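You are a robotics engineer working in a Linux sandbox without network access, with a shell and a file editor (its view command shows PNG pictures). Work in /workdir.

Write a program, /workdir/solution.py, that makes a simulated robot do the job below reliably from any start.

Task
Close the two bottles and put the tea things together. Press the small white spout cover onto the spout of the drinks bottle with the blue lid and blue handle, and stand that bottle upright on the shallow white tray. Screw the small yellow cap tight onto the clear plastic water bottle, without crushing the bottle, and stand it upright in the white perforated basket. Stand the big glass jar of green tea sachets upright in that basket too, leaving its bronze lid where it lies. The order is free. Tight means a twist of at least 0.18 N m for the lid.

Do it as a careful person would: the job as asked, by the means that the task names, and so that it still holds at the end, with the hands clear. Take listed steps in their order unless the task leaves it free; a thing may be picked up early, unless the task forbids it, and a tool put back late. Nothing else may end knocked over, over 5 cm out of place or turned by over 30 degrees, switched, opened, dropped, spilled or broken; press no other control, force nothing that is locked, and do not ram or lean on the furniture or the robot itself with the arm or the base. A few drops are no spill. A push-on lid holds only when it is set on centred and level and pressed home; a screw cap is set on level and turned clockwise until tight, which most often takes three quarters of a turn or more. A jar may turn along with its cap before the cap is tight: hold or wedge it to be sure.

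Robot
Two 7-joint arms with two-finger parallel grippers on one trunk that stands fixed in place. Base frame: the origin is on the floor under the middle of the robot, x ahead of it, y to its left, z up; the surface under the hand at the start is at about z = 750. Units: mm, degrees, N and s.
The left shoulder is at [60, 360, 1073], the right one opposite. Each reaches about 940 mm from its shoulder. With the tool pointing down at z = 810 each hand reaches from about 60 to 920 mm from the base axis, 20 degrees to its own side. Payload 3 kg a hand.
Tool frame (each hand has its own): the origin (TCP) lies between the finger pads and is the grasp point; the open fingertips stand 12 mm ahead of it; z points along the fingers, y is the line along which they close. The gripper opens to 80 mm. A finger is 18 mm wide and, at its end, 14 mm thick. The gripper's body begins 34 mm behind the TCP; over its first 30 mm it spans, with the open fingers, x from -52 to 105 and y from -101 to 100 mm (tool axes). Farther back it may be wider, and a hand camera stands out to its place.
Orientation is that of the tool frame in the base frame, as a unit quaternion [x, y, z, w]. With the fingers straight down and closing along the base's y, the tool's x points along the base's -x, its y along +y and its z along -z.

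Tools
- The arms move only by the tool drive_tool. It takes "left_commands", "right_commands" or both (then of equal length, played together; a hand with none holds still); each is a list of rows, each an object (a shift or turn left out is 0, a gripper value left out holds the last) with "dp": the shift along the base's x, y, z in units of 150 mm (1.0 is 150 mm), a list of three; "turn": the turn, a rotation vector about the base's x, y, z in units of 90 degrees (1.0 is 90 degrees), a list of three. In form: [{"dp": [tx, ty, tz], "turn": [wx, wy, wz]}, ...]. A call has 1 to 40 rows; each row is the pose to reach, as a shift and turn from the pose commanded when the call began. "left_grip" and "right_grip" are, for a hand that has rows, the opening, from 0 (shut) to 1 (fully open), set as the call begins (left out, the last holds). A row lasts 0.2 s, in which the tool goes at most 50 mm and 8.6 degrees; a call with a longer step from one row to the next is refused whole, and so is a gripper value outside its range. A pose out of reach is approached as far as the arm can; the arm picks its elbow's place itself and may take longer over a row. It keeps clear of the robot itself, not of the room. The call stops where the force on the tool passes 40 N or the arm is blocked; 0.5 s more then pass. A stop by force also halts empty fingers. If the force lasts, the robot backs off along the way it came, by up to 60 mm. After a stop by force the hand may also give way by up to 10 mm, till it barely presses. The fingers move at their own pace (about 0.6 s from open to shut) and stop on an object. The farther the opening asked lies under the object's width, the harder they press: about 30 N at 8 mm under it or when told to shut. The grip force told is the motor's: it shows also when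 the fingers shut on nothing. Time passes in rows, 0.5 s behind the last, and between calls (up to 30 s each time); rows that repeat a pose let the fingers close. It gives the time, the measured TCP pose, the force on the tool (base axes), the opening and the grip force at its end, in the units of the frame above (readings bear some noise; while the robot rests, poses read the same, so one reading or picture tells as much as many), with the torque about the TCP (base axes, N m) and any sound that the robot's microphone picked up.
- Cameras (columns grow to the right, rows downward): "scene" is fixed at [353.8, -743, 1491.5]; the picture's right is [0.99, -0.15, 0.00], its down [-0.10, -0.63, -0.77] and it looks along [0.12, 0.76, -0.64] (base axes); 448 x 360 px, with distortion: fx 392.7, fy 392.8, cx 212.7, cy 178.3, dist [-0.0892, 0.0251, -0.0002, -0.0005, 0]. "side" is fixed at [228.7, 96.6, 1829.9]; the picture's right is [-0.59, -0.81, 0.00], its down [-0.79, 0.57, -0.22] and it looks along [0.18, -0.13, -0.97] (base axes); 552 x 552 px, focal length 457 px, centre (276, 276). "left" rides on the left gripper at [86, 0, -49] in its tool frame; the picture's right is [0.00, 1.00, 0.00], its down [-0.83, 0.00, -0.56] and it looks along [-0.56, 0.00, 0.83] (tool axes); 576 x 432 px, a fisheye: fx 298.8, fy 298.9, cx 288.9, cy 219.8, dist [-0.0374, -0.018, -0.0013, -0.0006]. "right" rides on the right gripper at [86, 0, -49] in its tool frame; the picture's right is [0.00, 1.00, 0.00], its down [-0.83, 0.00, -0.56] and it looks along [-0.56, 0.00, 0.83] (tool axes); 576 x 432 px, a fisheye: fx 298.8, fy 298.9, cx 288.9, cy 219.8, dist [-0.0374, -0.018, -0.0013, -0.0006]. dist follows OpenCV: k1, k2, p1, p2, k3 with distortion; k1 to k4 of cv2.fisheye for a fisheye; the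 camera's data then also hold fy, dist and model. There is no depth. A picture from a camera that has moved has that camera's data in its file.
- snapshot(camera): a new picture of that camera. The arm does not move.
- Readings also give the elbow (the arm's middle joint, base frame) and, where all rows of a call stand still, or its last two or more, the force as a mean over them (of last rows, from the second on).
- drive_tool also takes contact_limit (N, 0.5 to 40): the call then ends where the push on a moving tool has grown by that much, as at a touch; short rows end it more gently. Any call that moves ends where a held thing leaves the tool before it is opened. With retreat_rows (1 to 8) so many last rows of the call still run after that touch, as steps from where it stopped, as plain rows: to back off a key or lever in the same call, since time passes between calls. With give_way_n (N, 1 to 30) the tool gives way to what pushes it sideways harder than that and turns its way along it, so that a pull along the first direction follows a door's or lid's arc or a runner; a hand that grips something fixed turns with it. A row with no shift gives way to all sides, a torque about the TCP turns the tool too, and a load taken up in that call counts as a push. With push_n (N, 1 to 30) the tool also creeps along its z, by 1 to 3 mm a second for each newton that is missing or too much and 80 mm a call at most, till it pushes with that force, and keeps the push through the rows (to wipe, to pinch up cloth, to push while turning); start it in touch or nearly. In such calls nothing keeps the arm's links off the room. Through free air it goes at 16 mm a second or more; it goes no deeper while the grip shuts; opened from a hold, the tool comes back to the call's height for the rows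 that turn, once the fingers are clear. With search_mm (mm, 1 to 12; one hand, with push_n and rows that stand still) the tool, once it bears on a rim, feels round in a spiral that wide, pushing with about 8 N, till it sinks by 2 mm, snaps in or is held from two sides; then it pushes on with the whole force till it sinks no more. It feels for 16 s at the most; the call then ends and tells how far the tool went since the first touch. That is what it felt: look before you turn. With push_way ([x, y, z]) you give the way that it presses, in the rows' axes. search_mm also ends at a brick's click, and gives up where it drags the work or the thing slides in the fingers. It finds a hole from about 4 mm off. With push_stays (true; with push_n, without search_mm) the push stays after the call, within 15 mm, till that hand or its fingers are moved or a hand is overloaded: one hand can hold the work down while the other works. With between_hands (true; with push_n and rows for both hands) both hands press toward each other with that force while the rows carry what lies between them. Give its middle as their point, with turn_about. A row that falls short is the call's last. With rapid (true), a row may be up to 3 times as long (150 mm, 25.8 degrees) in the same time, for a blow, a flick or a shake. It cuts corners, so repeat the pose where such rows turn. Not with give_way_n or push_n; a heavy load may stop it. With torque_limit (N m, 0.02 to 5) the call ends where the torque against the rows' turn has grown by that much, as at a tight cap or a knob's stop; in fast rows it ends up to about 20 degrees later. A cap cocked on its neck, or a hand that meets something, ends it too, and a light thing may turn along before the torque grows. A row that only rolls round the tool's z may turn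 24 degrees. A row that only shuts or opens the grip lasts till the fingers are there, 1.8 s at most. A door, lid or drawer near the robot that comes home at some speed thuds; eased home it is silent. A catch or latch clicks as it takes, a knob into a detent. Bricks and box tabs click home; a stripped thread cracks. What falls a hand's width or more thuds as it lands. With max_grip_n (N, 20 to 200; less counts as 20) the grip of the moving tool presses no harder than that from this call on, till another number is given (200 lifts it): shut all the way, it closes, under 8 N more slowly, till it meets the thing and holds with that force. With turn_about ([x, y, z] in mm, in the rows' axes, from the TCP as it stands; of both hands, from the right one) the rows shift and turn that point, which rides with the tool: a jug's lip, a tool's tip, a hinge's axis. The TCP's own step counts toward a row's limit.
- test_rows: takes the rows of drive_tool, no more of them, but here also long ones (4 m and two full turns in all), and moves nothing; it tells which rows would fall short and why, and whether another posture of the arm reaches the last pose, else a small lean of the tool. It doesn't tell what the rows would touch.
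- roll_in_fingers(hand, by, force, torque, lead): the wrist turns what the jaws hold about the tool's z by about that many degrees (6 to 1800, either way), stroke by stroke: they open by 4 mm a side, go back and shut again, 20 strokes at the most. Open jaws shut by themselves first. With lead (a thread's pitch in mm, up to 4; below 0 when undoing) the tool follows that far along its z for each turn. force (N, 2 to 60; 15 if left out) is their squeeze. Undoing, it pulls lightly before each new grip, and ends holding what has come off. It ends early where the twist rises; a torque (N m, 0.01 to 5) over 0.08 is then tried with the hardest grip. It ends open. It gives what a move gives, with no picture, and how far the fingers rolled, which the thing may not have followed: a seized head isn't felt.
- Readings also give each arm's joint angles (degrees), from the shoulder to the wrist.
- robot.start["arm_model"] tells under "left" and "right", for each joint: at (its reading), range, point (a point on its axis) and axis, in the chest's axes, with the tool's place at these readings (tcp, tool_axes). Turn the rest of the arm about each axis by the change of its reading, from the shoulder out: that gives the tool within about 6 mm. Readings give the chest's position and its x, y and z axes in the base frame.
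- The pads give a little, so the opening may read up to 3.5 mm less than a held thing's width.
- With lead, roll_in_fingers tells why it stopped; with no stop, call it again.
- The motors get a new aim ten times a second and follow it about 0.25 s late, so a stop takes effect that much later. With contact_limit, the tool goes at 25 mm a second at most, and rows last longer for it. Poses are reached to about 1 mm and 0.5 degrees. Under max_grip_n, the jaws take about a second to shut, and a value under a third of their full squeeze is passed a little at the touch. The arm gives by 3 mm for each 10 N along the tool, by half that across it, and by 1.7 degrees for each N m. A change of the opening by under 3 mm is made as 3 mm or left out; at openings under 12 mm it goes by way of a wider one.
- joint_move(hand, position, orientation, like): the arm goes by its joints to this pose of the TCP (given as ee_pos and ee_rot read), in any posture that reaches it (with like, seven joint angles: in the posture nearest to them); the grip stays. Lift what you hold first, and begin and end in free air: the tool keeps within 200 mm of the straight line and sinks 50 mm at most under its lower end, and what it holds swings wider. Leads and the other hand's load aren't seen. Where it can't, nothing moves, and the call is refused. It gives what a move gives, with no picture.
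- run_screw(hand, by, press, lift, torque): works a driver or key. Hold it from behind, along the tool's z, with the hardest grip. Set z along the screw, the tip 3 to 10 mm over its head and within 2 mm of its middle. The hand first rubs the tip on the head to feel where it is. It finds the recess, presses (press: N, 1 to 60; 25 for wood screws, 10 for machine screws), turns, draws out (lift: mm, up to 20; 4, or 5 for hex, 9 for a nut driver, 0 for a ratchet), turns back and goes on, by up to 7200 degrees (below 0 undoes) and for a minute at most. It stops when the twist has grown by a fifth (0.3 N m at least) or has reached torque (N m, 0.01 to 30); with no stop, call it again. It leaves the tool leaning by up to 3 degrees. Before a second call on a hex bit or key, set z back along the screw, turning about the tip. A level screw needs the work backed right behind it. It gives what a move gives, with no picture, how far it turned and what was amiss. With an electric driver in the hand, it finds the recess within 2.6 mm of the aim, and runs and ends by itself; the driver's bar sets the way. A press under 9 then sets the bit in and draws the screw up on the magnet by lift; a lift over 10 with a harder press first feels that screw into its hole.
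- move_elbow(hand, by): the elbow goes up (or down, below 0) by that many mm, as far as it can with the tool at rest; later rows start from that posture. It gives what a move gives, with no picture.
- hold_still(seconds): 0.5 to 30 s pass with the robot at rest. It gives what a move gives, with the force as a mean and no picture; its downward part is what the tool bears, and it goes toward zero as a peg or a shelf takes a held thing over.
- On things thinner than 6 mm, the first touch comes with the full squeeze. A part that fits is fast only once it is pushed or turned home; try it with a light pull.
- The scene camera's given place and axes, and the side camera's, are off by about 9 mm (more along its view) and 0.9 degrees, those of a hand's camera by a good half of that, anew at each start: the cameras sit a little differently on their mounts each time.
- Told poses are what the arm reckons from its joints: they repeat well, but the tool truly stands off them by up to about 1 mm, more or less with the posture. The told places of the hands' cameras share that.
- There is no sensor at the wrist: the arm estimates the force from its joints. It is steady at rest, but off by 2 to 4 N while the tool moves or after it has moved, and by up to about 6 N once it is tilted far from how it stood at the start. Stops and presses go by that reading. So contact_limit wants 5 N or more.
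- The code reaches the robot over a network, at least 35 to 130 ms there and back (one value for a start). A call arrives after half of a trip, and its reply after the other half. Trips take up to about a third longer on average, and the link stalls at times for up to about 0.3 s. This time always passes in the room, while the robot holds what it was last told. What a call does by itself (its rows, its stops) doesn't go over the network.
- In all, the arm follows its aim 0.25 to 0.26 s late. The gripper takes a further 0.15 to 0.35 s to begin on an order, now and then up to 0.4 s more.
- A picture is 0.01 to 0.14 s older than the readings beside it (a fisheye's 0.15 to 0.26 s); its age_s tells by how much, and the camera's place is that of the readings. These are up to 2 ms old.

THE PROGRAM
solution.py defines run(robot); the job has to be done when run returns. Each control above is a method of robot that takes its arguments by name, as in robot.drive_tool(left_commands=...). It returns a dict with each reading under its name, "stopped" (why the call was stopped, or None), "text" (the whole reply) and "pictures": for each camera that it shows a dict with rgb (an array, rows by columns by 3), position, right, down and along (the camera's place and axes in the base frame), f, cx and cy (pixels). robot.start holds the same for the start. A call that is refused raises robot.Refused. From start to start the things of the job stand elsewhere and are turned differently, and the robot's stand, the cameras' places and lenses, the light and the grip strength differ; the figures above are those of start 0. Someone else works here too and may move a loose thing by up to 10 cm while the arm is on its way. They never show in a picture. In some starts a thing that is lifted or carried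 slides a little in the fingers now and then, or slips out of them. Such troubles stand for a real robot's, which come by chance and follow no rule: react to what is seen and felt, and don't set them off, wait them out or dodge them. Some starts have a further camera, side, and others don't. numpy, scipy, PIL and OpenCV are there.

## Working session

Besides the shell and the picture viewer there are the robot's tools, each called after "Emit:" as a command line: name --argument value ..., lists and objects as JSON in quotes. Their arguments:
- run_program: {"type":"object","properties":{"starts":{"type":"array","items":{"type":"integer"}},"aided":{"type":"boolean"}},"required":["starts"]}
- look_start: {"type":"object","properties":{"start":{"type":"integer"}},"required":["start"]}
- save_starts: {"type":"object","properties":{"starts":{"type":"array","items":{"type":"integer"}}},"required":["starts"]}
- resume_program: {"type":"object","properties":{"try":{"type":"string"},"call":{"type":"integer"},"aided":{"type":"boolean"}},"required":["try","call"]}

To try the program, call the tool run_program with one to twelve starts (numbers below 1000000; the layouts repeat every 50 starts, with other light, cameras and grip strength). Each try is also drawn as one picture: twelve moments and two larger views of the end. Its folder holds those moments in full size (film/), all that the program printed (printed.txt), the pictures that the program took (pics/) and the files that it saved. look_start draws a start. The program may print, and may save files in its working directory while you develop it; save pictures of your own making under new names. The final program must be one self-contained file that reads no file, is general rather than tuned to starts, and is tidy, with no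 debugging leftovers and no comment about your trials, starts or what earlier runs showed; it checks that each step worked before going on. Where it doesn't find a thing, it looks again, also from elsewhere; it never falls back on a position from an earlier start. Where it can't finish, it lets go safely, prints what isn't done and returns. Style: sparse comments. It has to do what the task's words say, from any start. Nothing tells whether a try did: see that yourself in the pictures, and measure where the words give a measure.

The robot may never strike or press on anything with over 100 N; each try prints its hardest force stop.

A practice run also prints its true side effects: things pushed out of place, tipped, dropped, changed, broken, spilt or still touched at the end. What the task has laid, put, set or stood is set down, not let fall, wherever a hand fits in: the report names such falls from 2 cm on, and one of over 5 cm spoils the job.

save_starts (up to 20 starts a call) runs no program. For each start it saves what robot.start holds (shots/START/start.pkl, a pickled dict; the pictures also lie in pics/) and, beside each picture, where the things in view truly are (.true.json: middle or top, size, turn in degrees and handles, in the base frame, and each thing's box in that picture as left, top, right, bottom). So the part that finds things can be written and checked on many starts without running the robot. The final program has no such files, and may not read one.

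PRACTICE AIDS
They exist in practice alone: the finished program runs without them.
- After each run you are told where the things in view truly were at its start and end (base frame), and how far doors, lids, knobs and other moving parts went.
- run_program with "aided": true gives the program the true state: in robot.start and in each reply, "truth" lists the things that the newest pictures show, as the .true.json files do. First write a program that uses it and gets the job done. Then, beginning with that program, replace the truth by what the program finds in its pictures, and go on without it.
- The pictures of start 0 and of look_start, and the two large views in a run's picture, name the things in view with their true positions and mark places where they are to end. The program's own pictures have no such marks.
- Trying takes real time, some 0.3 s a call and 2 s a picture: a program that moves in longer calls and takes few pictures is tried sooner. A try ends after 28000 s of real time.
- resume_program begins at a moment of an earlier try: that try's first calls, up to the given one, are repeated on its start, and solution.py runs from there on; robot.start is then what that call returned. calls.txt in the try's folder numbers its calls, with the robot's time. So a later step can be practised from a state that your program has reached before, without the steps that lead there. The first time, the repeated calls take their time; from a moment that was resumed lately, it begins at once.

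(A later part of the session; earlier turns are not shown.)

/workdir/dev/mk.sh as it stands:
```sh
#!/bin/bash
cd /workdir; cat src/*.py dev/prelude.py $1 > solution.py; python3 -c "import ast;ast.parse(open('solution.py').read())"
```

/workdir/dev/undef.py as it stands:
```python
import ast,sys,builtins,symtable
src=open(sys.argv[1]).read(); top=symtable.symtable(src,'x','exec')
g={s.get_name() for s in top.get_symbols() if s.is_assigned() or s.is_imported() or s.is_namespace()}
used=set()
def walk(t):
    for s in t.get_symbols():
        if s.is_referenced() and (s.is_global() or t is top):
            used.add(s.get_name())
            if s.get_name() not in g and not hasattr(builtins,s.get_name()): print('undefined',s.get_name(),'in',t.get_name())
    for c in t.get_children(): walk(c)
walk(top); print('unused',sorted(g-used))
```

```bash
cd /workdir && cat src/20_rig.py src/25_view.py src/27_outline.py
```

```text
CELL = 12.0
CELLS = mesh(np.arange(170, 1070, CELL), np.arange(-620, 560, CELL))
LINKS = cKDTree(CELLS).query_pairs(2.3 * CELL, output_type="ndarray").T


def cheapest_path(toll, start, goal):
    """A smooth line over the cells from start to goal for the least toll."""
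    a, b = LINKS
    weights = np.linalg.norm(CELLS[a] - CELLS[b], axis=1) * (toll[a] + toll[b]) / 2
    first, last = (np.linalg.norm(CELLS - p, axis=1).argmin() for p in (start, goal))
    graph = csr_matrix((weights, (a, b)), (len(CELLS),) * 2)
    cost, toward = dijkstra(graph, directed=False, indices=last, return_predecessors=True)
    cells = [first]
    while cells[-1] != last:
        cells.append(toward[cells[-1]])
    xy = np.r_[[start], CELLS[cells[1:-1]].reshape(-1, 2), [goal]]
    xy = np.stack([np.interp(np.arange(0, len(xy) - 0.9, 0.5), np.arange(len(xy)), c) for c in xy.T], 1)
    for _ in range(8):
        xy[1:-1] = (xy[:-2] + 2 * xy[1:-1] + xy[2:]) / 4
    return xy, cost[first]


class Rig:
    """Moves the arms, keeping them clear of the known things and of each other."""

    MARGIN = 10.0

    def __init__(self, robot, world):
        self.robot, self.world = robot, world
        self.state, self.heard, self.tried = robot.start, "", []
        self.rng = np.random.default_rng(0)
        chest = np.array(robot.start["chest position"], float)
        self.arms = {h: Arm(robot.start["arm_model"][h], chest) for h in HANDS}
        self.angles = {h: np.zeros(2) for h in HANDS}
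        self.home = {h: make_pose((430, 250 * SIDE[h]), 1130, 0) for h in HANDS}
        self.parked = {h: make_pose((260, 530 * SIDE[h]), 1150, 0) for h in HANDS}
        self.home_q = {h: self.follow(h, [self.home[h]])[0][-1] for h in HANDS}

    def pose(self, hand):
        axes = Rotation.from_quat(self.state[hand + "_ee_rot"]).as_matrix()
        angles = np.degrees(np.arctan2([-axes[0, 1], -axes[2, 0]], [axes[1, 1], -axes[2, 2]]))
        return np.r_[self.state[hand + "_ee_pos"], self.angles[hand] + wrap(angles - self.angles[hand])]

    def joints(self, hand):
        return np.radians(self.state[hand + "_joint angles"])

    def gap(self, hand):
        return self.state[hand + "_finger_gap"]

    def force(self, hand):
        return np.array(self.state[hand + "_wrist_force"], float)

    def twist(self, hand):
        return self.state[hand + "_moment"][2]

    def call(self, control, **args):
        try:
            self.state = getattr(self.robot, control)(**args)
        except self.robot.Refused as refusal:
            raise Setback(f"{control} was refused: {refusal}") from refusal
        self.heard += " ".join(line for line in self.state["text"].splitlines() if line.startswith("heard"))
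        for hand in HANDS:
            self.angles[hand] = self.pose(hand)[3:]
        return self.state

    def drive(self, hand, poses, gap=None, **options):
        """Play the poses as rows; returns why it stopped, or None."""
        poses = np.asarray(poses, float)
        while len(poses):
            now = self.pose(hand)
            n = min(36, np.argmax(np.r_[np.linalg.norm(poses[:, 3:] - now[3:], axis=1), 999] > 150))
            back = Rotation.from_quat(self.state[hand + "_ee_rot"]).inv()
            turns = (Rotation.from_matrix(tool_axes(poses[:n])) * back).as_rotvec(degrees=True)
            rows = np.c_[(poses[:n, :3] - now[:3]) / 150, turns / 90]
            rows = np.r_[np.linspace(0, rows[0], int(np.linalg.norm(turns[0]) / 8) + 2)[1:-1], rows]
            args = {hand + "_commands": [{"dp": row[:3].tolist(), "turn": row[3:].tolist()} for row in rows]}
            if gap is not None:
                args[hand + "_grip"] = float(np.clip(gap / 80, 0, 1))
            stopped = self.call("drive_tool", **args, **options)["stopped"]
            if stopped:
                return stopped
            poses = poses[n:]
        return None

    def stay(self, hand, rows, gap=None, **options):
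        args = {} if gap is None else {hand + "_grip": float(np.clip(gap / 80, 0, 1))}
        return self.call("drive_tool", **{hand + "_commands": [{"dp": [0, 0, 0]}] * rows}, **args, **options)

    def grip(self, hand, gap, **options):
        self.stay(hand, 5, gap, **options)
        return self.gap(hand)

    def move(self, hand, points, gap=None, step=40.0, turn=7.5, within=2.0):
        """Go through the points in free air, and make up what the last one is missed by."""
        points = list(np.atleast_2d(points))
        for _ in range(4):
            path = sample_path([self.pose(hand)] + points, step, turn)
            stopped = self.drive(hand, np.r_[path, path[-1:]], gap)
            if stopped:
                raise Setback(f"the {hand} arm was stopped on its way: {stopped}")
            points = points[-1:]
            miss = self.pose(hand) - points[0]
            if np.linalg.norm(miss[:3]) < within and np.abs(miss[3:]).max() < 1.0:
                return
        if np.linalg.norm(miss[:3]) > 6 or np.abs(miss[3:]).max() > 3:
            raise Setback(f"the {hand} arm fell short")

    def feel(self, hand, goal, limit=7.0, step=5.0):
        """Move slowly; True if something was touched before the goal."""
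        path = sample_path([self.pose(hand), goal], step, 4)
        return bool(self.drive(hand, path, contact_limit=limit))

    def follow(self, hand, points, start=None, q=None, limit=1.0):
        """The postures that the arm would pass through, the poses, and whether all are in reach."""
        arm = self.arms[hand]
        path = sample_path([self.pose(hand) if start is None else start] + list(points), 30, 10)
        q, out, ok = self.joints(hand) if q is None else q, [], True
        for pose in path:
            q, short = arm.solve(pose[None], q)
            out.append(q[0])
            ok = ok and short[0] < 2 and arm.strain(q[0]) < limit
            if not ok:
                break
        return np.array(out), path[:len(out)], ok

    def postures(self, hand, poses):
        """The posture for each pose as reached from home, and its strain."""
        arm, q, home = self.arms[hand], self.home_q[hand], self.home[hand]
        for k in np.linspace(0.125, 1, 8):
            between = home + (poses - home) * [k, k, k, min(1, 1.5 * k), k * k]
            q, short = arm.solve(between, q, 3 if k < 1 else 10)
        return q, np.where(short < 2, arm.strain(q), 9.0)

    def clearance(self, hand, q, poses, gap, target=None, solids=None, other=None):
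        """Room round the arm in each posture; the fingers may come near the target."""
        arm, mate = self.arms[hand], self.arms[OTHER[hand]]
        balls, fingers = arm.balls(q), finger_balls(gap)
        solids = solids or self.world.solids([target])
        room = np.minimum(solids.gap(balls, arm.radii), (balls[..., 2] - arm.radii).min(-1) - TABLE + 4)
        room = np.minimum(room, solids.gap(place_balls(poses, fingers), fingers[:, 3]) + 4)
        if target in self.world.things:
            own = Solids([(x, y, 0, 0, 0, r, 0, top) for x, y, r, top in self.world.things[target].columns()])
            room = np.minimum(room, own.gap(balls, arm.radii) + 12)
        theirs = mate.balls(self.joints(OTHER[hand]) if other is None else other)
        between = np.linalg.norm(balls[..., None, :] - theirs, axis=-1) - arm.radii[:, None] - mate.radii
        return np.minimum(room, between.min((-1, -2)) - 5)

    def rate(self, hand, poses, gap, rise=60.0, **context):
        """Cost of working at each pose and coming at it from above; inf where that can't be done."""
        arm, above = self.arms[hand], poses + UP * np.reshape(rise, (-1, 1))
        q, strain = self.postures(hand, poses)
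        cost = np.zeros(len(poses))
        for used, pose in self.tried:
            cost += 1.5 * (used == hand) * (np.abs(poses - pose) < (20, 20, 20, 25, 15)).all(1)
        ok = strain < 0.9
        if ok.any():
            q, poses, above, strain = q[ok], poses[ok], above[ok], strain[ok]
            room = self.clearance(hand, q, poses, gap, **context)
            for higher in ((poses + above) / 2, above):
                q, short = arm.solve(higher, q)
                strain = np.maximum(strain, np.where(short < 2, arm.strain(q), 9))
                room = np.minimum(room, self.clearance(hand, q, higher, gap, **context))
            cost[ok] += np.where((strain < 0.9) & (room > self.MARGIN),
                                 3 * strain ** 2 + 3 * np.clip(1 - (room - self.MARGIN) / 30, 0, 1) ** 2, np.inf)
        return np.where(ok, cost, np.inf)

    def routes(self, hand, start, goal):
        """Ways from start to goal, the plain ones first."""
        yield [goal]
        for z in (max(start[2], goal[2]), 1020, 1070, 1130):
            a, b = (np.r_[p[:2], max(z, p[2]), p[3:]] for p in (start, goal))
            yield [a, b, goal]
        yield [a, self.home[hand], b, goal]
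        rng, detours = self.rng, []
        for _ in range(300):
            a, b = (p + UP * rng.uniform(0, 60) + np.r_[-rng.uniform(0, 130) * tool_axes(p)[:, 2], 0, 0]
                    * (p[2] < 1120) for p in (start, goal))
            x, y, z, turn, lean = rng.uniform((330, 0, 950, -0.3, -0.5), (620, 520, 1160, 1.3, 1))
            hub = make_pose((x, y * SIDE[hand]), z, start[3] + np.clip(turn, 0, 1) * (goal[3] - start[3]),
                            max(lean, 0) * (start[4] + goal[4]))
            detours.append([a, hub, b, goal] if rng.random() < 0.7 else [hub, goal])
        yield from sorted(detours, key=lambda route: np.linalg.norm(np.diff([start] + route, axis=0), axis=1).sum())

    def drift(self, hand, q, pose):
        """How far the shoulder and wrist are turned from their usual posture for this pose."""
        return np.degrees(np.abs(q - self.postures(hand, pose[None])[0][0]))[[0, 2, 4]].max()

    def best_route(self, hand, goal, width, onward=(), target=None):
        """A clear route after which the onward poses can be reached, and the drift that it ends with."""
        start = self.pose(hand)
        here = self.clearance(hand, self.joints(hand), start, width)
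        allowed = max(45, self.drift(hand, self.joints(hand), start) + 10)
        best = (-np.inf, None, np.inf)
        for count, route in enumerate(self.routes(hand, start, goal)):
            if best[0] >= -count / 15:
                break
            q, path, ok = self.follow(hand, route, limit=np.inf)
            if not ok:
                continue
            room = self.clearance(hand, q, path, width)
            away = [np.linalg.norm((path - p) * [1, 1, 1, 2, 2], axis=1) for p in (start, goal)]
            wanted = np.minimum(30, np.minimum(here - 2 + away[0] / 5, max(room[-1], self.MARGIN) - 3 + away[1] / 5))
            later_q, later, ok = self.follow(hand, [*onward] or [goal], goal, q[-1], 1.1)
            later_room = self.clearance(hand, later_q, later, width, target).min()
            if ok and (room > min(here - 2, 4)).all() and later_room > 2:
                drift = self.drift(hand, q[-1], goal)
                strain = self.arms[hand].strain(np.r_[q, later_q]).max()
                score = min(0, (room - wanted).min(), later_room - self.MARGIN) - max(0, drift - allowed) / 5
                score -= 20 * (strain > 1) * strain
                best = max(best, (score, route, drift), key=lambda option: option[0])
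        return best[1:]

    def travel(self, hand, goal, gap=None, **context):
        route = self.best_route(hand, goal, max(self.gap(hand), gap or 0), **context)[0]
        if route is None:
            raise Setback(f"there is no clear way for the {hand} hand")
        self.move(hand, route, gap)

    def unwind(self, hand):
        """Undo the drift of the shoulder where the upper arm is upright, so that the tool stays put."""
        pose = make_pose((560, 130 * SIDE[hand]), 1130, 0)
        self.travel(hand, pose)
        self.call("move_elbow", hand=hand, by=400)
        usual = self.postures(hand, pose[None])[0][0]
        balls = self.arms[hand].balls(np.linspace(self.joints(hand), usual, 12))[:, -len(HAND_BALLS):]
        note('unwind', np.degrees(self.joints(hand)), np.abs(balls - balls[0]).max())  #D
        if np.abs(balls - balls[0]).max() < 45:
            self.call("joint_move", hand=hand, position=pose[:3].tolist(), orientation=[0, 1, 0, 0],
                      like=np.degrees(usual).tolist())

    def sidestep(self, hand):
        """Make a short clear move toward an easier posture."""
        start, width, options = self.pose(hand), self.gap(hand), []
        least = min(self.clearance(hand, self.joints(hand), start, width) - 2, self.MARGIN)
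        for shift in self.rng.uniform((-130, -130, 0, -40, -30), (130, 130, 90, 40, 30), (150, 5)):
            q, path, ok = self.follow(hand, [start + shift], limit=np.inf)
            room = self.clearance(hand, q, path, width)
            if ok and room.min() > least:
                unease = 60 * self.arms[hand].strain(q[-1]) + self.drift(hand, q[-1], path[-1]) + abs(path[-1, 4])
                options.append((unease - min(room[-1], 60), path[-1]))
        if options:
            self.move(hand, min(options, key=lambda option: option[0])[1])

    def park(self, hand):
        if np.abs(self.pose(hand) - self.parked[hand]).max() < 10:
            return
        for _ in range(4):
            route, drift = self.best_route(hand, self.parked[hand], self.gap(hand))
            if route is not None:
                break
            note('SIDESTEP', hand, self.pose(hand))  #D
            self.sidestep(hand)
        if drift > 40:
            with suppress(Setback):
                self.unwind(hand)
        self.travel(hand, self.parked[hand])

    def carry_route(self, hand, name, start, goal, q=None, limit=1.1):
        """A low way for the held thing, round tall things and over flat ones, and its cost."""
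        thing, solids = self.world.things[name], self.world.solids([name])
        columns = np.array(thing.columns())[[0, -1] if name == "blue" else [0]]
        offsets = turned(columns[:, :2] - start[:2], -start[3])
        height = solids.top - TABLE
        low = height < 100

        def assess(xy):
            gone, left = (np.linalg.norm(xy - p[:2], axis=1) for p in (start, goal))
            share = np.clip(1.4 * gone / (gone + left + 1e-9) - 0.2, 0, 1)
            az, lean = (start[3:] + (goal[3:] - start[3:]) * share[:, None]).T
            beside = np.min([solids.plan_distance(xy + turned(o, az)) - c[2] for o, c in zip(offsets, columns)], 0)
            lift = np.where((beside < 18) & low, np.maximum(height + 24, 1.6 * height), 19).max(1)
            poses = make_pose(xy, start[2] - (thing.foot - TABLE), az, lean)
            balls = place_balls(poses + UP * lift[:, None], HAND_BALLS)
            return poses, lift, np.minimum(beside[:, ~low].min(1), solids.gap(balls, HAND_BALLS[:, 3]))

        ends = np.array([start[:2], goal[:2]])
        least = min(12, assess(ends)[2].min() - 2)
        poses, lift, room = assess(CELLS)
        wrist = poses[:, :2] - 250 * np.sin(np.radians(poses[:, 4:])) * heading(poses[:, 3])
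        reach = np.linalg.norm(wrist - self.arms[hand].points[0, :2], axis=1)
        off_table = np.maximum(self.world.corner[0] + 50 - CELLS[:, 0], 0)
        toll = 1 + lift / 40 + 12 * np.clip(1 - room / 40, 0, 1) ** 2 + 500 * (room < least)
        toll += (np.maximum(np.abs(reach - 490) - 240, 0) + off_table) / 5
        xy, cost = cheapest_path(toll, *ends)
        poses, lift, room = assess(xy)
        along = np.r_[0, np.linalg.norm(np.diff(xy, axis=0), axis=1).cumsum()]
        poses[:, 2] += (lift - 1.5 * np.maximum(np.abs(along[:, None] - along) - 12, 0)).max(1)
        qs, path, ok = self.follow(hand, [*poses[:-1:3], goal, goal + UP * HOVER], start, q, limit)
        if ok and room.min() > least - 1 and self.clearance(hand, qs, path, 30, solids=solids).min() > 6:
            return poses, cost + 3 * self.drift(hand, qs[-1], path[-1])
        return None, np.inf

    def glide(self, hand, poses, speed=16.0):
        """Follow the poses smoothly, speeding up and slowing down gently."""
        poses = np.r_[[self.pose(hand)], poses]
        along = np.r_[0, np.linalg.norm(np.diff(poses, axis=0) * [1, 1, 1, 4, 4], axis=1).cumsum()]
        marks, v = [0.0], 0.0
        while marks[-1] < along[-1]:
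            v = min(speed, v + 4, np.sqrt(8 * (along[-1] - marks[-1])) + 1)
            marks.append(min(marks[-1] + v, along[-1]))
        return self.drive(hand, np.stack([np.interp(marks[1:] + marks[-1:], along, c) for c in poses.T], 1))


# Colour measures on log colours taken relative to the table's wood.
LIGHT = np.float32([1, 1, 1]) / 3
COOL = np.float32([-1, 0, 1])
GREEN = np.float32([-0.5, 1, -0.5])


def ramp(value, low, high):
    return np.clip((value - low) / (high - low), 0, 1)


def picture_axes(picture):
    return Rotation.from_matrix(np.array([picture[k] for k in ("right", "down", "along")]).T).as_matrix()


class Camera:
    """What is learnt of a hand's camera: how it sits on its mount, and how it renders the wood."""

    def __init__(self, picture, tcp):
        self.offset = (np.array(picture["position"]) - tcp) @ picture_axes(picture)
        self.mount = np.zeros(6)
        self.wood = np.zeros(3, np.float32)


class View:
    """One picture of a hand's fisheye camera."""

    def __init__(self, picture, camera, pose, gap):
        self.camera, self.pose, self.gap = camera, pose, gap
        self.told_axes = picture_axes(picture)
        self.focal = np.array([picture["f"], picture.get("fy", picture["f"])])
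        self.centre = np.array([picture["cx"], picture["cy"]])
        self.bend = np.r_[picture["dist"][::-1], 1]
        self.image = np.log(cv2.GaussianBlur(np.float32(picture["rgb"]), (0, 0), 0.6) + 8)
        self.clear = cv2.circle(np.zeros(self.image.shape[:2], np.float32), self.centre.astype(int).tolist(), 284, 1, -1)
        hand = [mesh((-10, 10), s * (gap / 2 + np.array([-1, 14])), (-14, 9)) for s in (-1, 1)]
        hand += [mesh((-10, 10), s * (gap / 2 + np.array([10, 30])), (-12, -34)) for s in (-1, 1)]
        hand += [mesh((-30, 20), (y, y + 30), (-34, -45)) for y in range(-105, 100, 30)]
        past_hand = self.without(pose[:3] + part @ tool_axes(pose).T for part in hand)
        self.clear = cv2.erode(past_hand.clear, np.ones((5, 5)), borderValue=0)

    def frame(self):
        mount = self.camera.mount
        return (self.pose[:3] + self.told_axes @ (self.camera.offset + mount[:3]),
                self.told_axes @ Rotation.from_rotvec(mount[3:], degrees=True).as_matrix())

    def rays(self, points):
        place, axes = self.frame()
        return (points - place) @ axes

    def project(self, points):
        q = self.rays(points)
        r = np.hypot(q[..., 0], q[..., 1]) + 1e-9
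        angle = np.minimum(np.arctan2(r, q[..., 2]), 1.5)
        return q[..., :2] * (angle * np.polyval(self.bend, angle ** 2) / r)[..., None] * self.focal + self.centre

    def without(self, hulls):
        """The view less whatever lies in front of or behind these convex bodies."""
        view = copy(self)
        view.clear = self.clear.copy()
        for hull in hulls:
            cv2.fillConvexPoly(view.clear, cv2.convexHull(np.int32(self.project(hull))), 0)
        return view

    def sample(self, pixels):
        """The colours at a table of pixels, and whether each is in sight."""
        pixels = np.float32(pixels)
        colours = cv2.remap(self.image, pixels, None, cv2.INTER_LINEAR) - self.camera.wood
        return colours, cv2.remap(self.clear, pixels, None, cv2.INTER_NEAREST)


class Chart:
    """A level grid over the work area, onto which pictures are laid."""

    def __init__(self, step):
        self.step = step
        self.xy = np.stack(np.meshgrid(np.arange(130, 1100, step), np.arange(-640, 640, step), indexing="ij"), -1)

    def lay(self, view, z):
        """The view's colours at height z, and how well it sees each cell (0 to 1)."""
        points = at_height(self.xy, z)
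        colours, seen = view.sample(view.project(points))
        ray = points - view.frame()[0]
        return colours, seen * np.clip(500 * -ray[..., 2] / (ray ** 2).sum(-1), 0, 1).astype(np.float32) ** 2

    def blend(self, views, z, measure):
        """The mean over the views of a measure of colour at height z."""
        total = weight = 0
        for view in views:
            colours, seen = self.lay(view, z)
            total, weight = total + measure(colours) * seen, weight + seen
        return total / (weight + 0.3)


# How an edge shows: (colour measure that is higher inside it, whether it may as well be lower).
YELLOWER, BLUER = (-4 * COOL, False), (4 * COOL, False)
WARMER, COOLER = (-8 * COOL, False), (8 * COOL, False)
WHITER = (6 * COOL + 4 * LIGHT, False)
DARKER, DRAWN = (-3 * LIGHT, False), (10 * LIGHT, True)


def own_axes(pose):
    """A thing's pose is given like a hand's, but its z points up."""
    return tool_axes(pose) * [-1, 1, -1]


def hoop(radius, z, angles=np.arange(0, 360, 8.0), flare=0.0):
    """Points of a level circle, the way along it and the way out of it."""
    return at_height(radius * heading(angles), z), at_height(heading(angles + 90), 0), at_height(heading(angles), flare)


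def drum(eye, radius, low, high, ends=(True, True), taper=0.0):
    """The outline of an upright cylinder as the eye sees it; its sides may draw in toward the bottom."""
    toward = bearing(eye)
    half = np.degrees(np.arccos(min(1, radius / np.hypot(*eye[:2]))))
    angles = np.arange(0, 360, 8.0)
    facing = np.abs(wrap(angles - toward)) < half
    parts = [hoop(radius, z, angles[facing != (flare * (eye[2] - z) > 0)], flare)
             for z, flare, wanted in zip((low, high), (-1, 1), ends) if wanted]
    if half > 0 or not parts:
        angles, z = mesh((toward - half, toward + half), np.arange(low + 1, high, 0.14 * radius)).T
        points, _, out = hoop(radius - taper * (high - z[:, None]), z, angles)
        parts.append((points, 0 * points + (0, 0, 1), out))
    return tuple(np.concatenate(column) for column in zip(*parts))


def lowered(shape, depth):
    """The same shape about a point so far up its axis."""
    shift = np.array([0, 0, depth])
    return lambda eye: [((points - shift, along, out), measure) for (points, along, out), measure in shape(eye + shift)]


def border(length, width, z, corner=25):
    """The straight sides of a level rectangle."""
    parts = []
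    for angle, reach, side in zip((0, 90, 180, 270), (length, width) * 2, (width, length) * 2):
        points, along, out = hoop(reach / 2, z, np.full(int(side / 10), float(angle)))
        parts.append((points + along * np.linspace(-1, 1, len(points))[:, None] * (side / 2 - corner), along, out))
    return tuple(np.concatenate(column) for column in zip(*parts))


def support(views, shape, poses, blur=0.0, in_hand=False):
    """How well the pictures show the shape's edges at each pose: 0 for not at all, up to 1."""
    middle = poses[len(poses) // 2]
    axes, total, count = own_axes(middle), 0, 0
    for view in views:
        eye = view.frame()[0]
        for (points, along, out), (measure, either) in shape((eye - middle[:3]) @ axes):
            here = middle[:3] + points @ axes.T
            pixels = view.project(here)
            seen = view.sample(pixels[None])[1][0] + in_hand > 0
            if not seen.any():
                continue
            along, out = (view.project(here + v @ axes.T)[seen] - pixels[seen] for v in (along, out))
            along = unit(along)
            across = turned(along, 90)
            across *= np.sign((across * out).sum(1))[:, None]
            reach = np.maximum(1.2, 0.7 * blur * view.focal[0] / np.linalg.norm(here[seen] - eye, axis=1))[:, None]
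            pixels = view.project(poses[:, None, :3] + points[seen] @ own_axes(poses).transpose(0, 2, 1))
            step, stray = ((view.sample(pixels - reach * v)[0] - view.sample(pixels + reach * v)[0]) @ measure
                           for v in (across, along))
            total = total + (((abs(step) if either else step) - abs(stray)) / (abs(step) + abs(stray) + 1)).sum(1)
            count += seen.sum()
    return total / (count + 8) + np.zeros(len(poses))


def align(views, shape, pose, span, in_hand=False):
    """The pose within the span that the pictures support best, and its support."""
    pose, span = np.array(pose, float), np.array(span, float)
    n = {0: 1, 1: 8, 2: 8, 3: 4}.get(np.count_nonzero(span), 3)
    while True:
        shifts = mesh(*(np.linspace(-s, s, 2 * n + 1) if s else (0,) for s in span))
        poses = pose + np.c_[turned(shifts[:, :2], pose[3]), shifts[:, 2:]]
        blur = span[:3].max() / n
        scores = support(views, shape, poses, blur, in_hand)
        pose = poses[scores.argmax()]
        if blur < 0.2:
            return pose, scores.max()
        span *= min(0.5, 2 / n)
        n = min(n, 4)
```

```bash
cd /workdir && cat src/28_calib.py src/30_eyes.py; cat dev/prelude.py
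```

```text
# The outline of an open finger's pad as its camera sees it: (out from the jaw, back from the TCP).
PAD = [(0, -8.1), (9.3, -8.1), (9.3, 6), (-0.5, 14.8), (-7, 14.8)]


def grain_matches(views, search, half=14):
    """Patches of the table top that two views share: (views, rays, weights)."""
    chart, grains, usable = Chart(1.5), [], []
    for view in views:
        colours, seen = chart.lay(view, TABLE)
        light = colours @ LIGHT
        grains.append(np.tanh((cv2.GaussianBlur(light, (0, 0), 0.8) - cv2.GaussianBlur(light, (0, 0), 4)) / 0.03))
        usable.append(cv2.erode(seen, np.ones((2 * half + 1,) * 2)) > 0.2)
    wide, found = half + search, []
    for r, c in mesh(*(np.arange(wide, n - wide, 2 * half) for n in light.shape)).astype(int):
        for i, j in combinations([k for k, mask in enumerate(usable) if mask[r, c]], 2):
            fit = cv2.matchTemplate(grains[j][r - wide:r + wide + 1, c - wide:c + wide + 1],
                                    grains[i][r - half:r + half + 1, c - half:c + half + 1], cv2.TM_CCOEFF_NORMED)
            _, peak, _, (v, u) = cv2.minMaxLoc(fit)
            if peak < 0.7 or not (0 < u < 2 * search and 0 < v < 2 * search):
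                continue
            q = fit[u - 1:u + 2, v - 1:v + 2].astype(float)
            skew = (q[0, 2] + q[2, 0] - q[0, 0] - q[2, 2]) / 4
            bend = np.array([[2 * peak - q[0, 1] - q[2, 1], skew], [skew, 2 * peak - q[1, 0] - q[1, 2]]])
            sharpness, ways = np.linalg.eigh(bend)
            if sharpness[0] > 1e-4:
                shift = np.linalg.solve(bend, [(q[2, 1] - q[0, 1]) / 2, (q[1, 2] - q[1, 0]) / 2])
                spots = chart.xy[r, c] + [[0, 0], chart.step * (shift + (u, v) - search)]
                rays = [views[k].rays(at_height(s, TABLE)) for s, k in zip(spots, (i, j))]
                found.append(((i, j), rays, (ways * np.sqrt(sharpness / (1.02 - peak))).T))
    return [np.array(column) for column in zip(*found)]


def pad_matches(view, search):
    """For each dark finger pad: the view, where the pad is, and the ray along which it is seen."""
    for side in (-1, 1):
        corners = np.array([(-9, side * (view.gap / 2 + y), z) for y, z in PAD])
        ways = np.repeat(np.diff(corners, axis=0), 8, 0)
        points = np.repeat(corners[:-1], 8, 0) + ways * np.tile(np.linspace(0.15, 0.85, 8), len(PAD) - 1)[:, None]
        middle = corners.mean(0)
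        edges = [((points - middle, unit(ways), unit(points - middle)), DARKER)]
        pose = view.pose + np.r_[own_axes(view.pose) @ middle, 0, 0]
        seen, score = align([view], lambda eye: edges, pose, (0, search, search, 0, 0), True)
        if score > 0.3:
            yield view, pose[:3], unit(view.rays(seen[:3]))


def calibrate(views):
    """Set the cameras' mounts so that the views agree on the table's grain and on where the fingers are."""
    cameras = list(dict.fromkeys(view.camera for view in views))
    doubt = np.tile([4, 4, 4, 0.4, 0.4, 0.4], len(cameras))

    def misfit(x, scale):
        for camera, mount in zip(cameras, (x * doubt).reshape(-1, 6)):
            camera.mount = mount
        place, axes = (np.array(c)[pairs] for c in zip(*(view.frame() for view in views)))
        way = (axes @ rays[..., None])[..., 0]
        spots = place[..., :2] + way[..., :2] * (TABLE - place[..., 2:]) / way[..., 2:]
        error = (weights @ (spots[:, 0] - spots[:, 1])[..., None]).ravel() / scale
        askew = np.ravel([np.cross(unit(view.rays(point)), ray) for view, point, ray in pads]) * 1000 / scale
        return np.r_[np.sign(error) * np.sqrt(np.log1p(error ** 2)), askew, x]

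    x = np.concatenate([camera.mount for camera in cameras]) / doubt
    for search, scales in ((14, (6, 3, 1.5)), (4, (1, 0.6))):
        pairs, rays, weights = grain_matches(views, search)
        pads = [match for camera in cameras
                for match in pad_matches(next(view for view in views if view.camera is camera), search)]
        for scale in scales:
            x = least_squares(misfit, x, args=(scale,), ftol=1e-5).x
        misfit(x, 1)


def near_arc(eye, half):
    return bearing(eye) + np.arange(-half, half + 1, 8.0)


def gapes(views, name, pose):
    """Whether the dark mouth of a cap or cover shows, with its waist at this pose."""
    dark = align(views, lambda eye: [(hoop(BORE[name], -WAIST[name]), DARKER)], pose, (1.5, 1.5, 0, 0, 0))[1]
    note('   hollow', float(dark))  #D
    return dark > 0.22


# The edges that each thing shows to an eye, in its own frame.
SHAPES = {
    "water": lambda eye: [(hoop(16.2, 199.3, near_arc(eye, 100), -1), YELLOWER),
                          (hoop(14.4, 201.8, near_arc(eye, 80)), BLUER), (hoop(12.2, 213.9), DRAWN)],
    "capped": lambda eye: [(drum(eye, 15.1, 198.3, 216.3), YELLOWER)],
    "jar": lambda eye: [(hoop(41.5, 177), DRAWN), (hoop(41, 201), DRAWN),
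                        (drum(eye, 61.8, 10, 154, (False, True), 0.04), DRAWN)],
    "blue": lambda eye: [(drum(eye, 43.5, 132, 165.7), COOLER)],
    "spout": lambda eye: [(drum(eye, 5.9, 170, 192.3), WARMER), (hoop(3.2, 193.8), DARKER)],
    "covered": lambda eye: [(drum(eye, 11.6, LID_Z, LID_Z + 31), WARMER)],
    "cap": lambda eye: [(drum(eye, 15.2, 0.5, 12.8), YELLOWER)],
    "cover": lambda eye: [(drum(eye, 11.6, 0.7, 31.4), COOLER)],
    "basket": lambda eye: [(border(287, 199, 80), WHITER)],
    "tray": lambda eye: [(border(170, 110, 21), WHITER)],
}
# The least support by which a shape counts as seen: (in one near view, in several far ones).
LEAST = {"water": (0.18, 0.09), "capped": (0.25, 0.18), "jar": (0.15, 0.11), "blue": (0.18, 0.22),
         "spout": (0.18, 1), "covered": (0.13, 1), "cap": (0.25, 0.25), "cover": (0.17, 0.19),
         "basket": (0.2, 0.3), "tray": (0.2, 0.22)}
SURE = 1.6
# Things on their sides: (their edges, the least support, where along the axis their colour shows).
LYING = {
    "water": (lambda eye: SHAPES["capped"](eye) + [(drum(eye, 31, 20, 140, (False, False)), DRAWN)], 0.22, 210),
    "blue": (lambda eye: SHAPES["blue"](eye) + [(drum(eye, 41, 10, 130, (False, False)), DRAWN)], 0.2, 150),
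    "cap": (SHAPES["cap"], 0.25, 6.5),
    "cover": (SHAPES["cover"], 0.19, 15.5),
}
# The edges of a cap or cover that show between the fingers.
IN_HAND = {
    "cap": lambda eye: [(hoop(15.3, 1, near_arc(eye, 72), -1), YELLOWER),
                        (hoop(15, 13.4, near_arc(-eye, 56), 1), YELLOWER)],
    "cover": lambda eye: [(hoop(11.6, 1, near_arc(eye, 72), -1), DRAWN), (hoop(11.6, 31.7, near_arc(-eye, 56), 1), DRAWN),
                          (drum(eye, 11.6, 0, 12, (False, False)), DRAWN)],
}


def yellow(colours):
    return ramp(-colours @ COOL, 0.3, 0.6)


def yellow_line(colours):
    cool = colours @ COOL
    return np.clip((cv2.GaussianBlur(cool, (0, 0), 2.5) - cool) / 0.2, -0.6, 0.6)


def grey(colours):
    return ramp(colours @ COOL, 0.05, 0.25)


def white(colours):
    return ramp(colours @ COOL, 0.1, 0.22) * ramp(colours @ LIGHT, -0.3, 0.1)


def blue(colours):
    return ramp(colours @ COOL, 0.33, 0.55)


def green(colours):
    return ramp(colours[..., 1] - np.maximum(colours[..., 0], colours[..., 2]), 0.05, 0.15)


def wooden(colours):
    cool, light, greenish = (colours @ measure for measure in (COOL, LIGHT, GREEN))
    return ramp(cool, 0.22, 0.14) * ramp(cool, -0.36, -0.26) * ramp(light, -0.9, -0.6) * ramp(greenish, -0.08, -0.05)


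# Patches of colour that give a thing away: (height, colour, length, width, rounding, width of the surround).
PATCHES = {
    "basket": [(80, grey, 287, 199, 25, 20)],
    "tray": [(21, white, 170, 110, 15, 15)],
    "jar": [(80, green, 100, 100, 50, 50)],
    "blue": [(160, blue, 84, 84, 42, 25)],
    "water": [(200, yellow_line, 34, 34, 17, 5), (130, grey, 62, 62, 31, 20)],
    "cap": [(8, yellow, 30, 30, 15, 15)],
    "cover": [(22, grey, 22, 22, 11, 15)],
}
LYING_PATCHES = {
    "water": [(35, yellow, 26, 26, 13, 15)],
    "blue": [(55, blue, 64, 64, 32, 32)],
    "cap": [(15, yellow, 24, 24, 12, 15)],
    "cover": [(14, grey, 26, 26, 13, 15)],
}


def candidates(chart, views, patches, allowed):
    """The places and headings where the patches of colour stand out, the best first."""
    yaws = np.arange(0, 180, 6) if patches[0][2] != patches[0][3] else np.zeros(1)
    scores = np.zeros((len(yaws), *allowed.shape), np.float32)
    for z, colour, length, width, rounding, surround in patches:
        picture = chart.blend(views, TABLE + z, colour)
        reach = int((np.hypot(length, width) / 2 + surround) / chart.step)
        cells = mesh(*[np.arange(-reach, reach + 1) * chart.step] * 2).reshape(2 * reach + 1, -1, 2)
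        for score, yaw in zip(scores, yaws):
            out = Solids([0, 0, yaw, length / 2 - rounding, width / 2 - rounding, rounding, 0, 0]).plan_distance(cells)
            inner, outer = (out < 0) & (out > -surround), (out > 0) & (out < surround)
            score += cv2.filter2D(picture, -1, (inner / inner.sum() - outer / outer.sum())[..., 0])
    best = np.where(allowed, scores.max(0), -1)
    while True:
        cell = np.unravel_index(best.argmax(), best.shape)
        yield make_pose(chart.xy[cell], TABLE, yaws[scores[:, cell[0], cell[1]].argmax()])
        best[np.linalg.norm(chart.xy - chart.xy[cell], axis=-1) < 30] = -1


def rising_edge(profile, places, reach=12):
    return places[reach:][np.convolve(profile, np.repeat([1, -1], reach), "valid").argmax()]


def handle_heading(views, pose):
    angles = np.arange(0, 360, 3.0)
    points = at_height(pose[:2] + np.array([52, 60, 68])[:, None, None] * heading(angles), pose[2] + 145)
    blues = sum(blue(colours) * seen for colours, seen in (view.sample(view.project(points)) for view in views))
    apart = np.abs(wrap(angles - angles[:, None]))
    return angles[((13 * (apart < 7) - 5 * (apart < 20)) @ blues.sum(0)).argmax()]


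# Where the left hand looks from, in rounds: (x from the table's near edge, y, z, heading, lean).
TOURS = [
    [(320, 180, 1130, 0, 0), (380, 160, 1100, -60, 0), (320, 120, 1100, -150, -10)],
    [(320, 40, 1100, 50, 0), (190, 200, 1080, -90, 0)],
    [(200, 60, 1050, 0, -15), (450, 60, 1050, 0, 10), (300, 60, 1050, -120, 0), (200, 260, 1050, -30, -15)],
]


class Eyes:
    """Finds the table and the things on it with the hands' cameras."""

    def __init__(self, rig):
        self.rig, self.world, self.things = rig, rig.world, rig.world.things
        self.cameras = {h: Camera(rig.robot.start["pictures"][h], rig.pose(h)[:3]) for h in HANDS}
        self.chart = Chart(2.5)
        self.table = self.view = None
        self.mapped = False

    def snap(self, hand):
        picture = self.rig.robot.snapshot(camera=hand)["pictures"][hand]
        return View(picture, self.cameras[hand], self.rig.pose(hand), self.rig.gap(hand))

    def tour(self, stops):
        rig, views = self.rig, []
        for hand in HANDS:
            for x, y, z, az, lean in stops:
                with suppress(Setback):
                    xy = (65 + x + 0.7 * self.world.corner[0], y * SIDE[hand])
                    rig.travel(hand, make_pose(xy, z, az * SIDE[hand], lean), 80)
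                    Rec.tag = 'survey'  #D
                    views.append(self.snap(hand))
            rig.park(hand)
        return views

    def find_table(self, views):
        """Learn the wood's colour and where the table's near left corner is."""
        x, y = np.moveaxis(self.chart.xy, -1, 0)
        near, left = (340, 445) if self.world.corner is None else self.world.corner
        region = (np.abs(x - near - 310) < 250) & (np.abs(y - left + 445) < 300)
        for camera in self.cameras.values():
            laid = [self.chart.lay(view, TABLE) for view in views if view.camera is camera]
            camera.wood = camera.wood + np.median(np.concatenate([c[region & (seen > 0)] for c, seen in laid]), 0)
        wood = self.chart.blend(views, TABLE, wooden)
        near = rising_edge(wood[:160, np.abs(y[0]) < 350].mean(1), x[:, 0])
        left = rising_edge(wood[np.abs(x[:, 0] - near - 130) < 110].mean(0)[:-150:-1], y[0, ::-1])
        self.world.corner = np.array([near, left])
        clutter = Solids([row for row in self.world.clutter() if row[6] <= TABLE])
        self.table = (x > near + 8) & (y < left - 8) & (clutter.plan_distance(self.chart.xy).min(-1) > 8)
        self.table &= x < near + 780

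    def fit(self, views, name, pose, span):
        """The thing as the views show it near the pose, and its support as a multiple of the least."""
        near = len(views) == 1

        def best(shape, around, reach):
            found, score = align(views, SHAPES[shape], around, (reach, reach, 0, 5 * (name in BOXES), 0))
            return found, score / LEAST[shape][0 if near else 1]

        pose = make_pose(pose[:2], TABLE if name in BOXES else self.world.floor(pose[:2]), pose[3])
        found, score = best(name, pose, span * {"jar": 2, "blue": 1.2}.get(name, 1))
        known, grip = self.things.get(name), np.zeros(2)
        stayed = known and known.tilt != 90 and np.linalg.norm(found[:2] - known.xy) < 10
        closed, tilt = known and known.closed, known.tilt if stayed else 0
        if name == "water":
            capped, sure = best("capped", pose, span)
            note('   water/capped', score, sure)  #D
            closed = sure > score if near else closed
            if closed:
                found, score = capped, sure
        elif name == "blue" and near:
            (bare, sure), (covered, surer) = (best(shape, found, 11) for shape in ("spout", "covered"))
            note('   blue/spout/covered', score, sure, surer)  #D
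            closed = surer > sure
            grip, score = (covered if closed else bare)[:2] - found[:2], min(score, max(sure, surer))
            askew = wrap(bearing(grip) - bearing(SPOUT) - found[3])
            found[3] += askew * (abs(askew) > 35)
        elif name == "blue" and stayed and known.grip.any():
            found[3], grip = known.yaw, known.grip
        elif name == "blue":
            found[3] = handle_heading(views, found)
            grip = turned(SPOUT, found[3])
        elif name in BORE and near:
            tilt = 180 * gapes(views, name, found + (0, 0, WAIST[name], 0, 180))
        return Thing(name, found[:2], found[3], found[2], grip, closed, tilt), score

    def fit_lying(self, views, name, xy, span):
        """The same for a thing on its side whose colour shows near xy."""
        edges, least, patch = LYING[name]
        shape, known = lowered(edges, WAIST[name]), self.things.get(name)
        foot, shifts = self.world.floor(xy), mesh(*[np.linspace(-span, span, 7)] * 2)
        guesses = []
        for yaw in np.arange(0, 360, 10):
            poses = Thing(name, xy + shifts + (WAIST[name] - patch) * heading(yaw), yaw, foot, tilt=90).pose()
            scores = support(views, shape, poses, span / 3)
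            guesses.append((scores.max(), poses[scores.argmax()]))
        guesses.sort(key=lambda guess: -guess[0])
        found, score = max((align(views, shape, pose, (5, 5, 0, 10, 0)) for _, pose in guesses[:3]), key=lambda f: f[1])
        if known and name in BORE:
            found[3] = known.yaw + wrap(found[3] - known.yaw, 180)
            facing = unit(views[0].frame()[0] - found[:3])[:2] @ heading(found[3])
            note('   facing', float(facing))  #D
            if len(views) == 1 and abs(facing) > 0.35:
                found[3] += 180 * (facing > 0)
                found[3] += 180 * (not gapes(views, name, found))
        return Thing(name, found[:2], found[3], foot, closed=known and known.closed, tilt=90), score / least

    def refit(self, views, name, span):
        """The thing near where it was last seen; a cap or cover may have rolled over."""
        known = self.things[name]
        options = [] if known.tilt == 90 and name in PARTS else [self.fit(views, name, known.pose(), span)]
        if known.tilt == 90 or (name in BORE and options[0][1] < SURE):
            xy = known.xy + (LYING[name][2] - WAIST[name]) * heading(known.yaw)
            options.append(self.fit_lying(views, name, xy, span))
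        return max(options, key=lambda option: option[1])

    def past_things(self, views, but=()):
        """The views less what the known things take up in them."""
        hulls = [hull for name, thing in self.things.items() if name not in but for hull in thing.hulls()]
        return [view.without(hulls) for view in views]

    def find(self, views, name):
        """Update the thing from where it was last seen or from anywhere on the table; False if it isn't seen."""
        options = []
        if name in BORE:
            views = self.past_things(views, BORE)
        if name in self.things:
            thing, score = self.refit(views, name, 8)
            options.append((thing, 1.2 * score))
        for pose in islice(candidates(self.chart, views, PATCHES[name], self.table), 6):
            if all(score < SURE for _, score in options):
                options.append(self.fit(views, name, pose, 10))
        if name in LYING and all(score < SURE for _, score in options):
            options += [self.fit_lying(views, name, pose[:2], 15)
                        for pose in islice(candidates(self.chart, views, LYING_PATCHES[name], self.table), 3)]
        thing, score = max(options, key=lambda option: option[1])
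        chk(thing, score, np.array([o[1] for o in options]))  #D
        if score > 1:
            self.things[name] = thing
        return score > 1

    def find_litter(self, views):
        """Whatever else covers the wood is kept clear of as a low box; returns the cells that it covers."""
        covered = self.chart.blend(self.past_things(views), TABLE + 10, lambda colours: 1 - wooden(colours)) > 0.5
        covered = cv2.morphologyEx(np.uint8(covered & self.table), cv2.MORPH_OPEN, np.ones((9, 9)))
        count, labels = cv2.connectedComponents(covered)
        boxes = (cv2.minAreaRect(np.float32(self.chart.xy[labels == k])) for k in range(1, count))
        self.world.litter = [(*middle, yaw, max(length / 2 - 15, 0), max(width / 2 - 15, 0), 17, 0, TABLE + 55)
                             for middle, (length, width), yaw in boxes]
        note('litter', np.array(self.world.litter).reshape(-1, 8)[:, :5].round().astype(int).tolist())  #D
        return cv2.dilate(covered, np.ones((5, 5))) > 0

    def learn_room(self):
        """Find the table and set up the cameras; returns the views taken for it."""
        views = []
        for hand in HANDS:
            drawn_back = np.r_[440, self.rig.pose(hand)[1:]]
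            self.rig.move(hand, [drawn_back, make_pose((400, 230 * SIDE[hand]), 1150, 0, -20)], 80)
            Rec.tag = 'first'  #D
            views.append(self.snap(hand))
        self.find_table(views)
        for hand in HANDS:
            self.rig.park(hand)
        views += self.tour(TOURS[0] + TOURS[1])
        calibrate(views)
        self.find_table(views)
        note('corner', self.world.corner, [c.mount for c in self.cameras.values()])  #D
        return views

    def survey(self, names):
        """Look the table over, from more and more places until all is found; returns what wasn't."""
        views, missing = [], list(names)
        for stops in TOURS[1:] if self.table is None else TOURS:
            views += self.learn_room() if self.table is None else self.tour(stops)
            missing = [name for name in missing if not self.find(views, name)]
            if not missing:
                break
        if not self.mapped:
            covered = self.find_litter(views)
            if not missing:
                self.mapped, self.table = True, self.table & ~covered
        return missing

    def look(self, hand, name):
        """Measure the thing from where the hand stands."""
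        Rec.tag = 'look_' + name  #D
        self.view = self.snap(hand)
        thing, score = self.refit([self.view], name, 12)
        chk(thing, score)  #D
        if score < 1:
            raise Setback(f"the {name} isn't where it was")
        self.things[name] = thing
        return thing

    def confirm(self, hand, box):
        """Make sure, looking past what stands on or hangs over it, that the box is still in its place."""
        Rec.tag = 'over_' + box  #D
        view, shape = self.past_things([self.snap(hand)], BOXES)[0], SHAPES[box]
        pose, score = align([view], shape, self.things[box].pose(), (5, 5, 0, 2, 0))
        lines = (pose[:2] + np.arange(-110, 111, 2)[:, None] * heading(pose[3] + a) for a in (0, 90))
        elsewhere = max(support([view], shape, make_pose(line, *pose[2:])).max() for line in lines)
        rim = pose[:3] + shape(None)[0][0][0] @ own_axes(pose).T
        seen = view.sample(view.project(rim)[None])[1].sum()
        note('  confirm', box, float(score), float(elsewhere), seen, pose - self.things[box].pose())  #D
        if score < 0.33 * (seen - 6) / (seen + 8) or elsewhere > max(1.1 * score, 0.25):
            raise Setback(f"the {box} isn't where it was")

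    def slide(self, name, depth):
        """How far the held cap or cover has slid from its place in the fingers, by the last look."""
        pose = self.view.pose
        usual = pose + np.r_[1.4 * heading(pose[3]), -depth - 0.8, 0, 0]
        found, score = align([self.view], IN_HAND[name], usual, (8, 0, 8, 0, 0), True)
        shift = (found - usual)[:3]
        note('  slide', name, shift, float(score), 'true', true_thing(name) and np.r_[true_thing(name).xy, true_thing(name).foot + depth] - pose[:3], Rec.truth.get(NAMES[name], {}).get('tilt'))  #D
        return shift * (score > 0.17 and np.linalg.norm(shift) > 2.0)


import pickle as _pk, time as _time, builtins as _b, traceback as _tb
np.set_printoptions(precision=1, suppress=True, linewidth=200)
_LOG = None
def note(*a):
    global _LOG
    if _LOG is None: _LOG = open('log.txt', 'w')
    _b.print(f'[{Rec.n}|{Rec.t:.0f}]', *[round(x, 2) if isinstance(x, float) else x for x in a], file=_LOG, flush=True)
WATCH = ['water bottle', 'big glass jar', 'blue bottle lid', 'lid', 'white spout cover', 'white plastic basket', 'shallow white tray', 'pink phone', 'game controller', 'bronze jar lid']
class Rec:
    job = None; n = 0; t = 0; truth = {}; k = 0; tag = ''
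    def __init__(s, r):
        s.r = r; s.start = r.start; s.Refused = r.Refused; s.last = r.start; s.eat(r.start)
    def eat(s, r):
        if 'left_ee_pos' in r: s.last = r; Rec.t = r['t']
        for x in r.get('truth') or []:
            o = Rec.truth.get(x['name']); Rec.truth[x['name']] = x
            if o and 'centre' in o and 'centre' in x and 'sachet' not in x['name'] and x['name'] in WATCH:
                d = np.linalg.norm(np.subtract(o['centre'], x['centre']))
                near = min(np.linalg.norm(np.subtract(s.last[h + '_ee_pos'], x['centre'])[:2]) + 99 * (s.last[h + '_grasp_force'] < 8) for h in HANDS)
                if (d > 4 and near > 60) or abs(o.get('tilt', 0) - x.get('tilt', 0)) > 2:
                    note('MOVED', x['name'], o['centre'], '->', x['centre'], 'yaw', o['yaw'], x['yaw'], 'tilt', x.get('tilt'), 'L', s.last['left_ee_pos'], 'R', s.last['right_ee_pos'])
        if r.get('text') and 'heard' in r['text']: note('HEARD', [l for l in r['text'].splitlines() if 'heard' in l])
        if r.get('stopped') and 'as much as was asked' not in r['stopped']: note('STOP', r['stopped'][:200])
    def __getattr__(s, name):
        f = getattr(s.r, name)
        def g(**kw):
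            r = f(**kw)
            if name != 'test_rows': Rec.n += 1
            s.eat(r)
            if name == 'snapshot':
                c = kw['camera']; d = dict(r['pictures'][c]); d.pop('rgb')
                d.update(cam=c, truth=r.get('truth'), n=Rec.n, tag=Rec.tag, state={k: v for k, v in s.last.items() if k.startswith(('left_', 'right_'))})
                d['png'] = cv2.imencode('.png', r['pictures'][c]['rgb'][..., ::-1])[1]
                d['job'] = dump_job(Rec.job)
                _pk.dump(d, open(f'v{Rec.n:03d}_{c}_{Rec.tag}.pkl', 'wb')); Rec.tag = ''
            return r
        return g
def st(rig, h, tag=''):
    L = rig.state
    note(tag, h, rig.pose(h), 'F', L[h+'_wrist_force'], 'M', L[h+'_moment'], 'gap', L[h+'_finger_gap'], 'gf', L[h+'_grasp_force'], 'q', np.round(L[h+'_joint angles']).astype(int), (L.get('stopped') or '')[:70])
NAMES = {'water': 'water bottle', 'jar': 'big glass jar', 'blue': 'blue drinks bottle', 'cap': 'lid', 'cover': 'white spout cover', 'basket': 'white basket', 'tray': 'shallow white tray'}
def tr(*names):
    for n in names:
        t = Rec.truth.get(NAMES.get(n, n))
        if t: note('    T', n, t.get('centre', t.get('top')), 'yaw', t['yaw'], 'tilt', t.get('tilt'), t.get('foot_top_z'))
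def true_thing(n, T=None):
    t = (T or Rec.truth).get(NAMES[n])
    if not t: return None
    xy = np.array(t.get('centre', t.get('top'))[:2]); foot = t.get('foot_top_z', [750])[0]
    if n == 'blue':
        return Thing(n, xy - 21 * heading(t['yaw']), t['yaw'], foot, turned([2.7, -7.3], t['yaw']))
    return Thing(n, xy, t['yaw'], foot, tilt=round(t.get('tilt', 0) / 90) * 90)
def chk(t, score, *more):
    u = true_thing(t.name)
    err = '' if u is None else (t.xy + t.grip - u.xy - u.grip, round(wrap(t.yaw - u.yaw, 180 if t.name in BOXES else 360), 1) if t.name in ('blue', 'tray', 'basket') else '')
    note('  see', t.name, t.xy, 'closed' * bool(t.closed), f'TILT {t.tilt} yaw {t.yaw:.0f}' * bool(t.tilt), 'score', float(score), *more, *err)
def dump_job(j):
    if j is None: return None
    return dict(things={k: dict(vars(t)) for k, t in j.things.items()}, corner=j.world.corner, litter=j.world.litter, done=set(j.done), load=dict(j.load),
                cams={h: dict(vars(c)) for h, c in j.eyes.cameras.items()}, table=None if j.eyes.table is None else np.packbits(j.eyes.table), angles=dict(j.rig.angles))
def load_job(j, d):
    for k, t in d['things'].items(): j.things[k] = Thing(k, t['xy']); vars(j.things[k]).update(t)
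    j.world.corner, j.world.litter, j.done, j.load = d['corner'], d['litter'], d['done'], d['load']; j.rig.angles.update(d['angles'])
    for h, c in d['cams'].items(): vars(j.eyes.cameras[h]).update(c)
    sh = j.eyes.chart.xy.shape[:2]; j.eyes.mapped = True; j.eyes.table = np.unpackbits(d['table'])[:sh[0] * sh[1]].reshape(sh) > 0
```

```bash
cd /workdir && dev/mk.sh dev/empty.py && python3 dev/undef.py solution.py; wc -l solution.py; cat dev/lg.sh; cat dev/s4.py | head -50
```

```text
unused ['_time', 'load_job', 'run']
1870 solution.py
#!/bin/bash
# usage: lg.sh RUN [pattern]
for d in /workdir/runs/$1_start*; do echo "== $(basename $d)"; grep -E "${2:-MOVED|STOP|SETBACK|LOST|missing|skipped|searched|rolled|set down|HEARD}" $d/log.txt | grep -v "STOP the twist" | cut -c1-${3:-190}; done
import re,glob,sys,collections,numpy as np
S=collections.defaultdict(list)
for pat in sys.argv[1:]:
  for f in sorted(glob.glob(f'/workdir/runs/{pat}*/log.txt')):
    if f.split('/')[-2] in('030_start116','021_start19'): continue
    for l in open(f):
        m=re.match(r'\[(\d+)\|\d+\]\s+see (\w+) \[.*?\] (closed)?.*?score ([-\d.]+) (.*)',l)
        if not m: continue
        br=re.findall(r'\[(.*?)\]',m[5]); far=len(br)==2 or (len(br)==1 and 0)
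        err=np.linalg.norm(np.array(br[-1].split(),float)) if br else 0
        S[m[2],bool(m[3]),far].append((float(m[4]),err,f.split('/')[-2].replace('_start','s')+':'+m[1]))
for k in sorted(S):
    r=sorted(S[k]); e=sorted(S[k],key=lambda x:-x[1])
    print(k,len(r),'low',[(x[0],x[2]) for x in r[:4]],'| err',[(round(float(x[1]),1),x[2]) for x in e[:3]])
```

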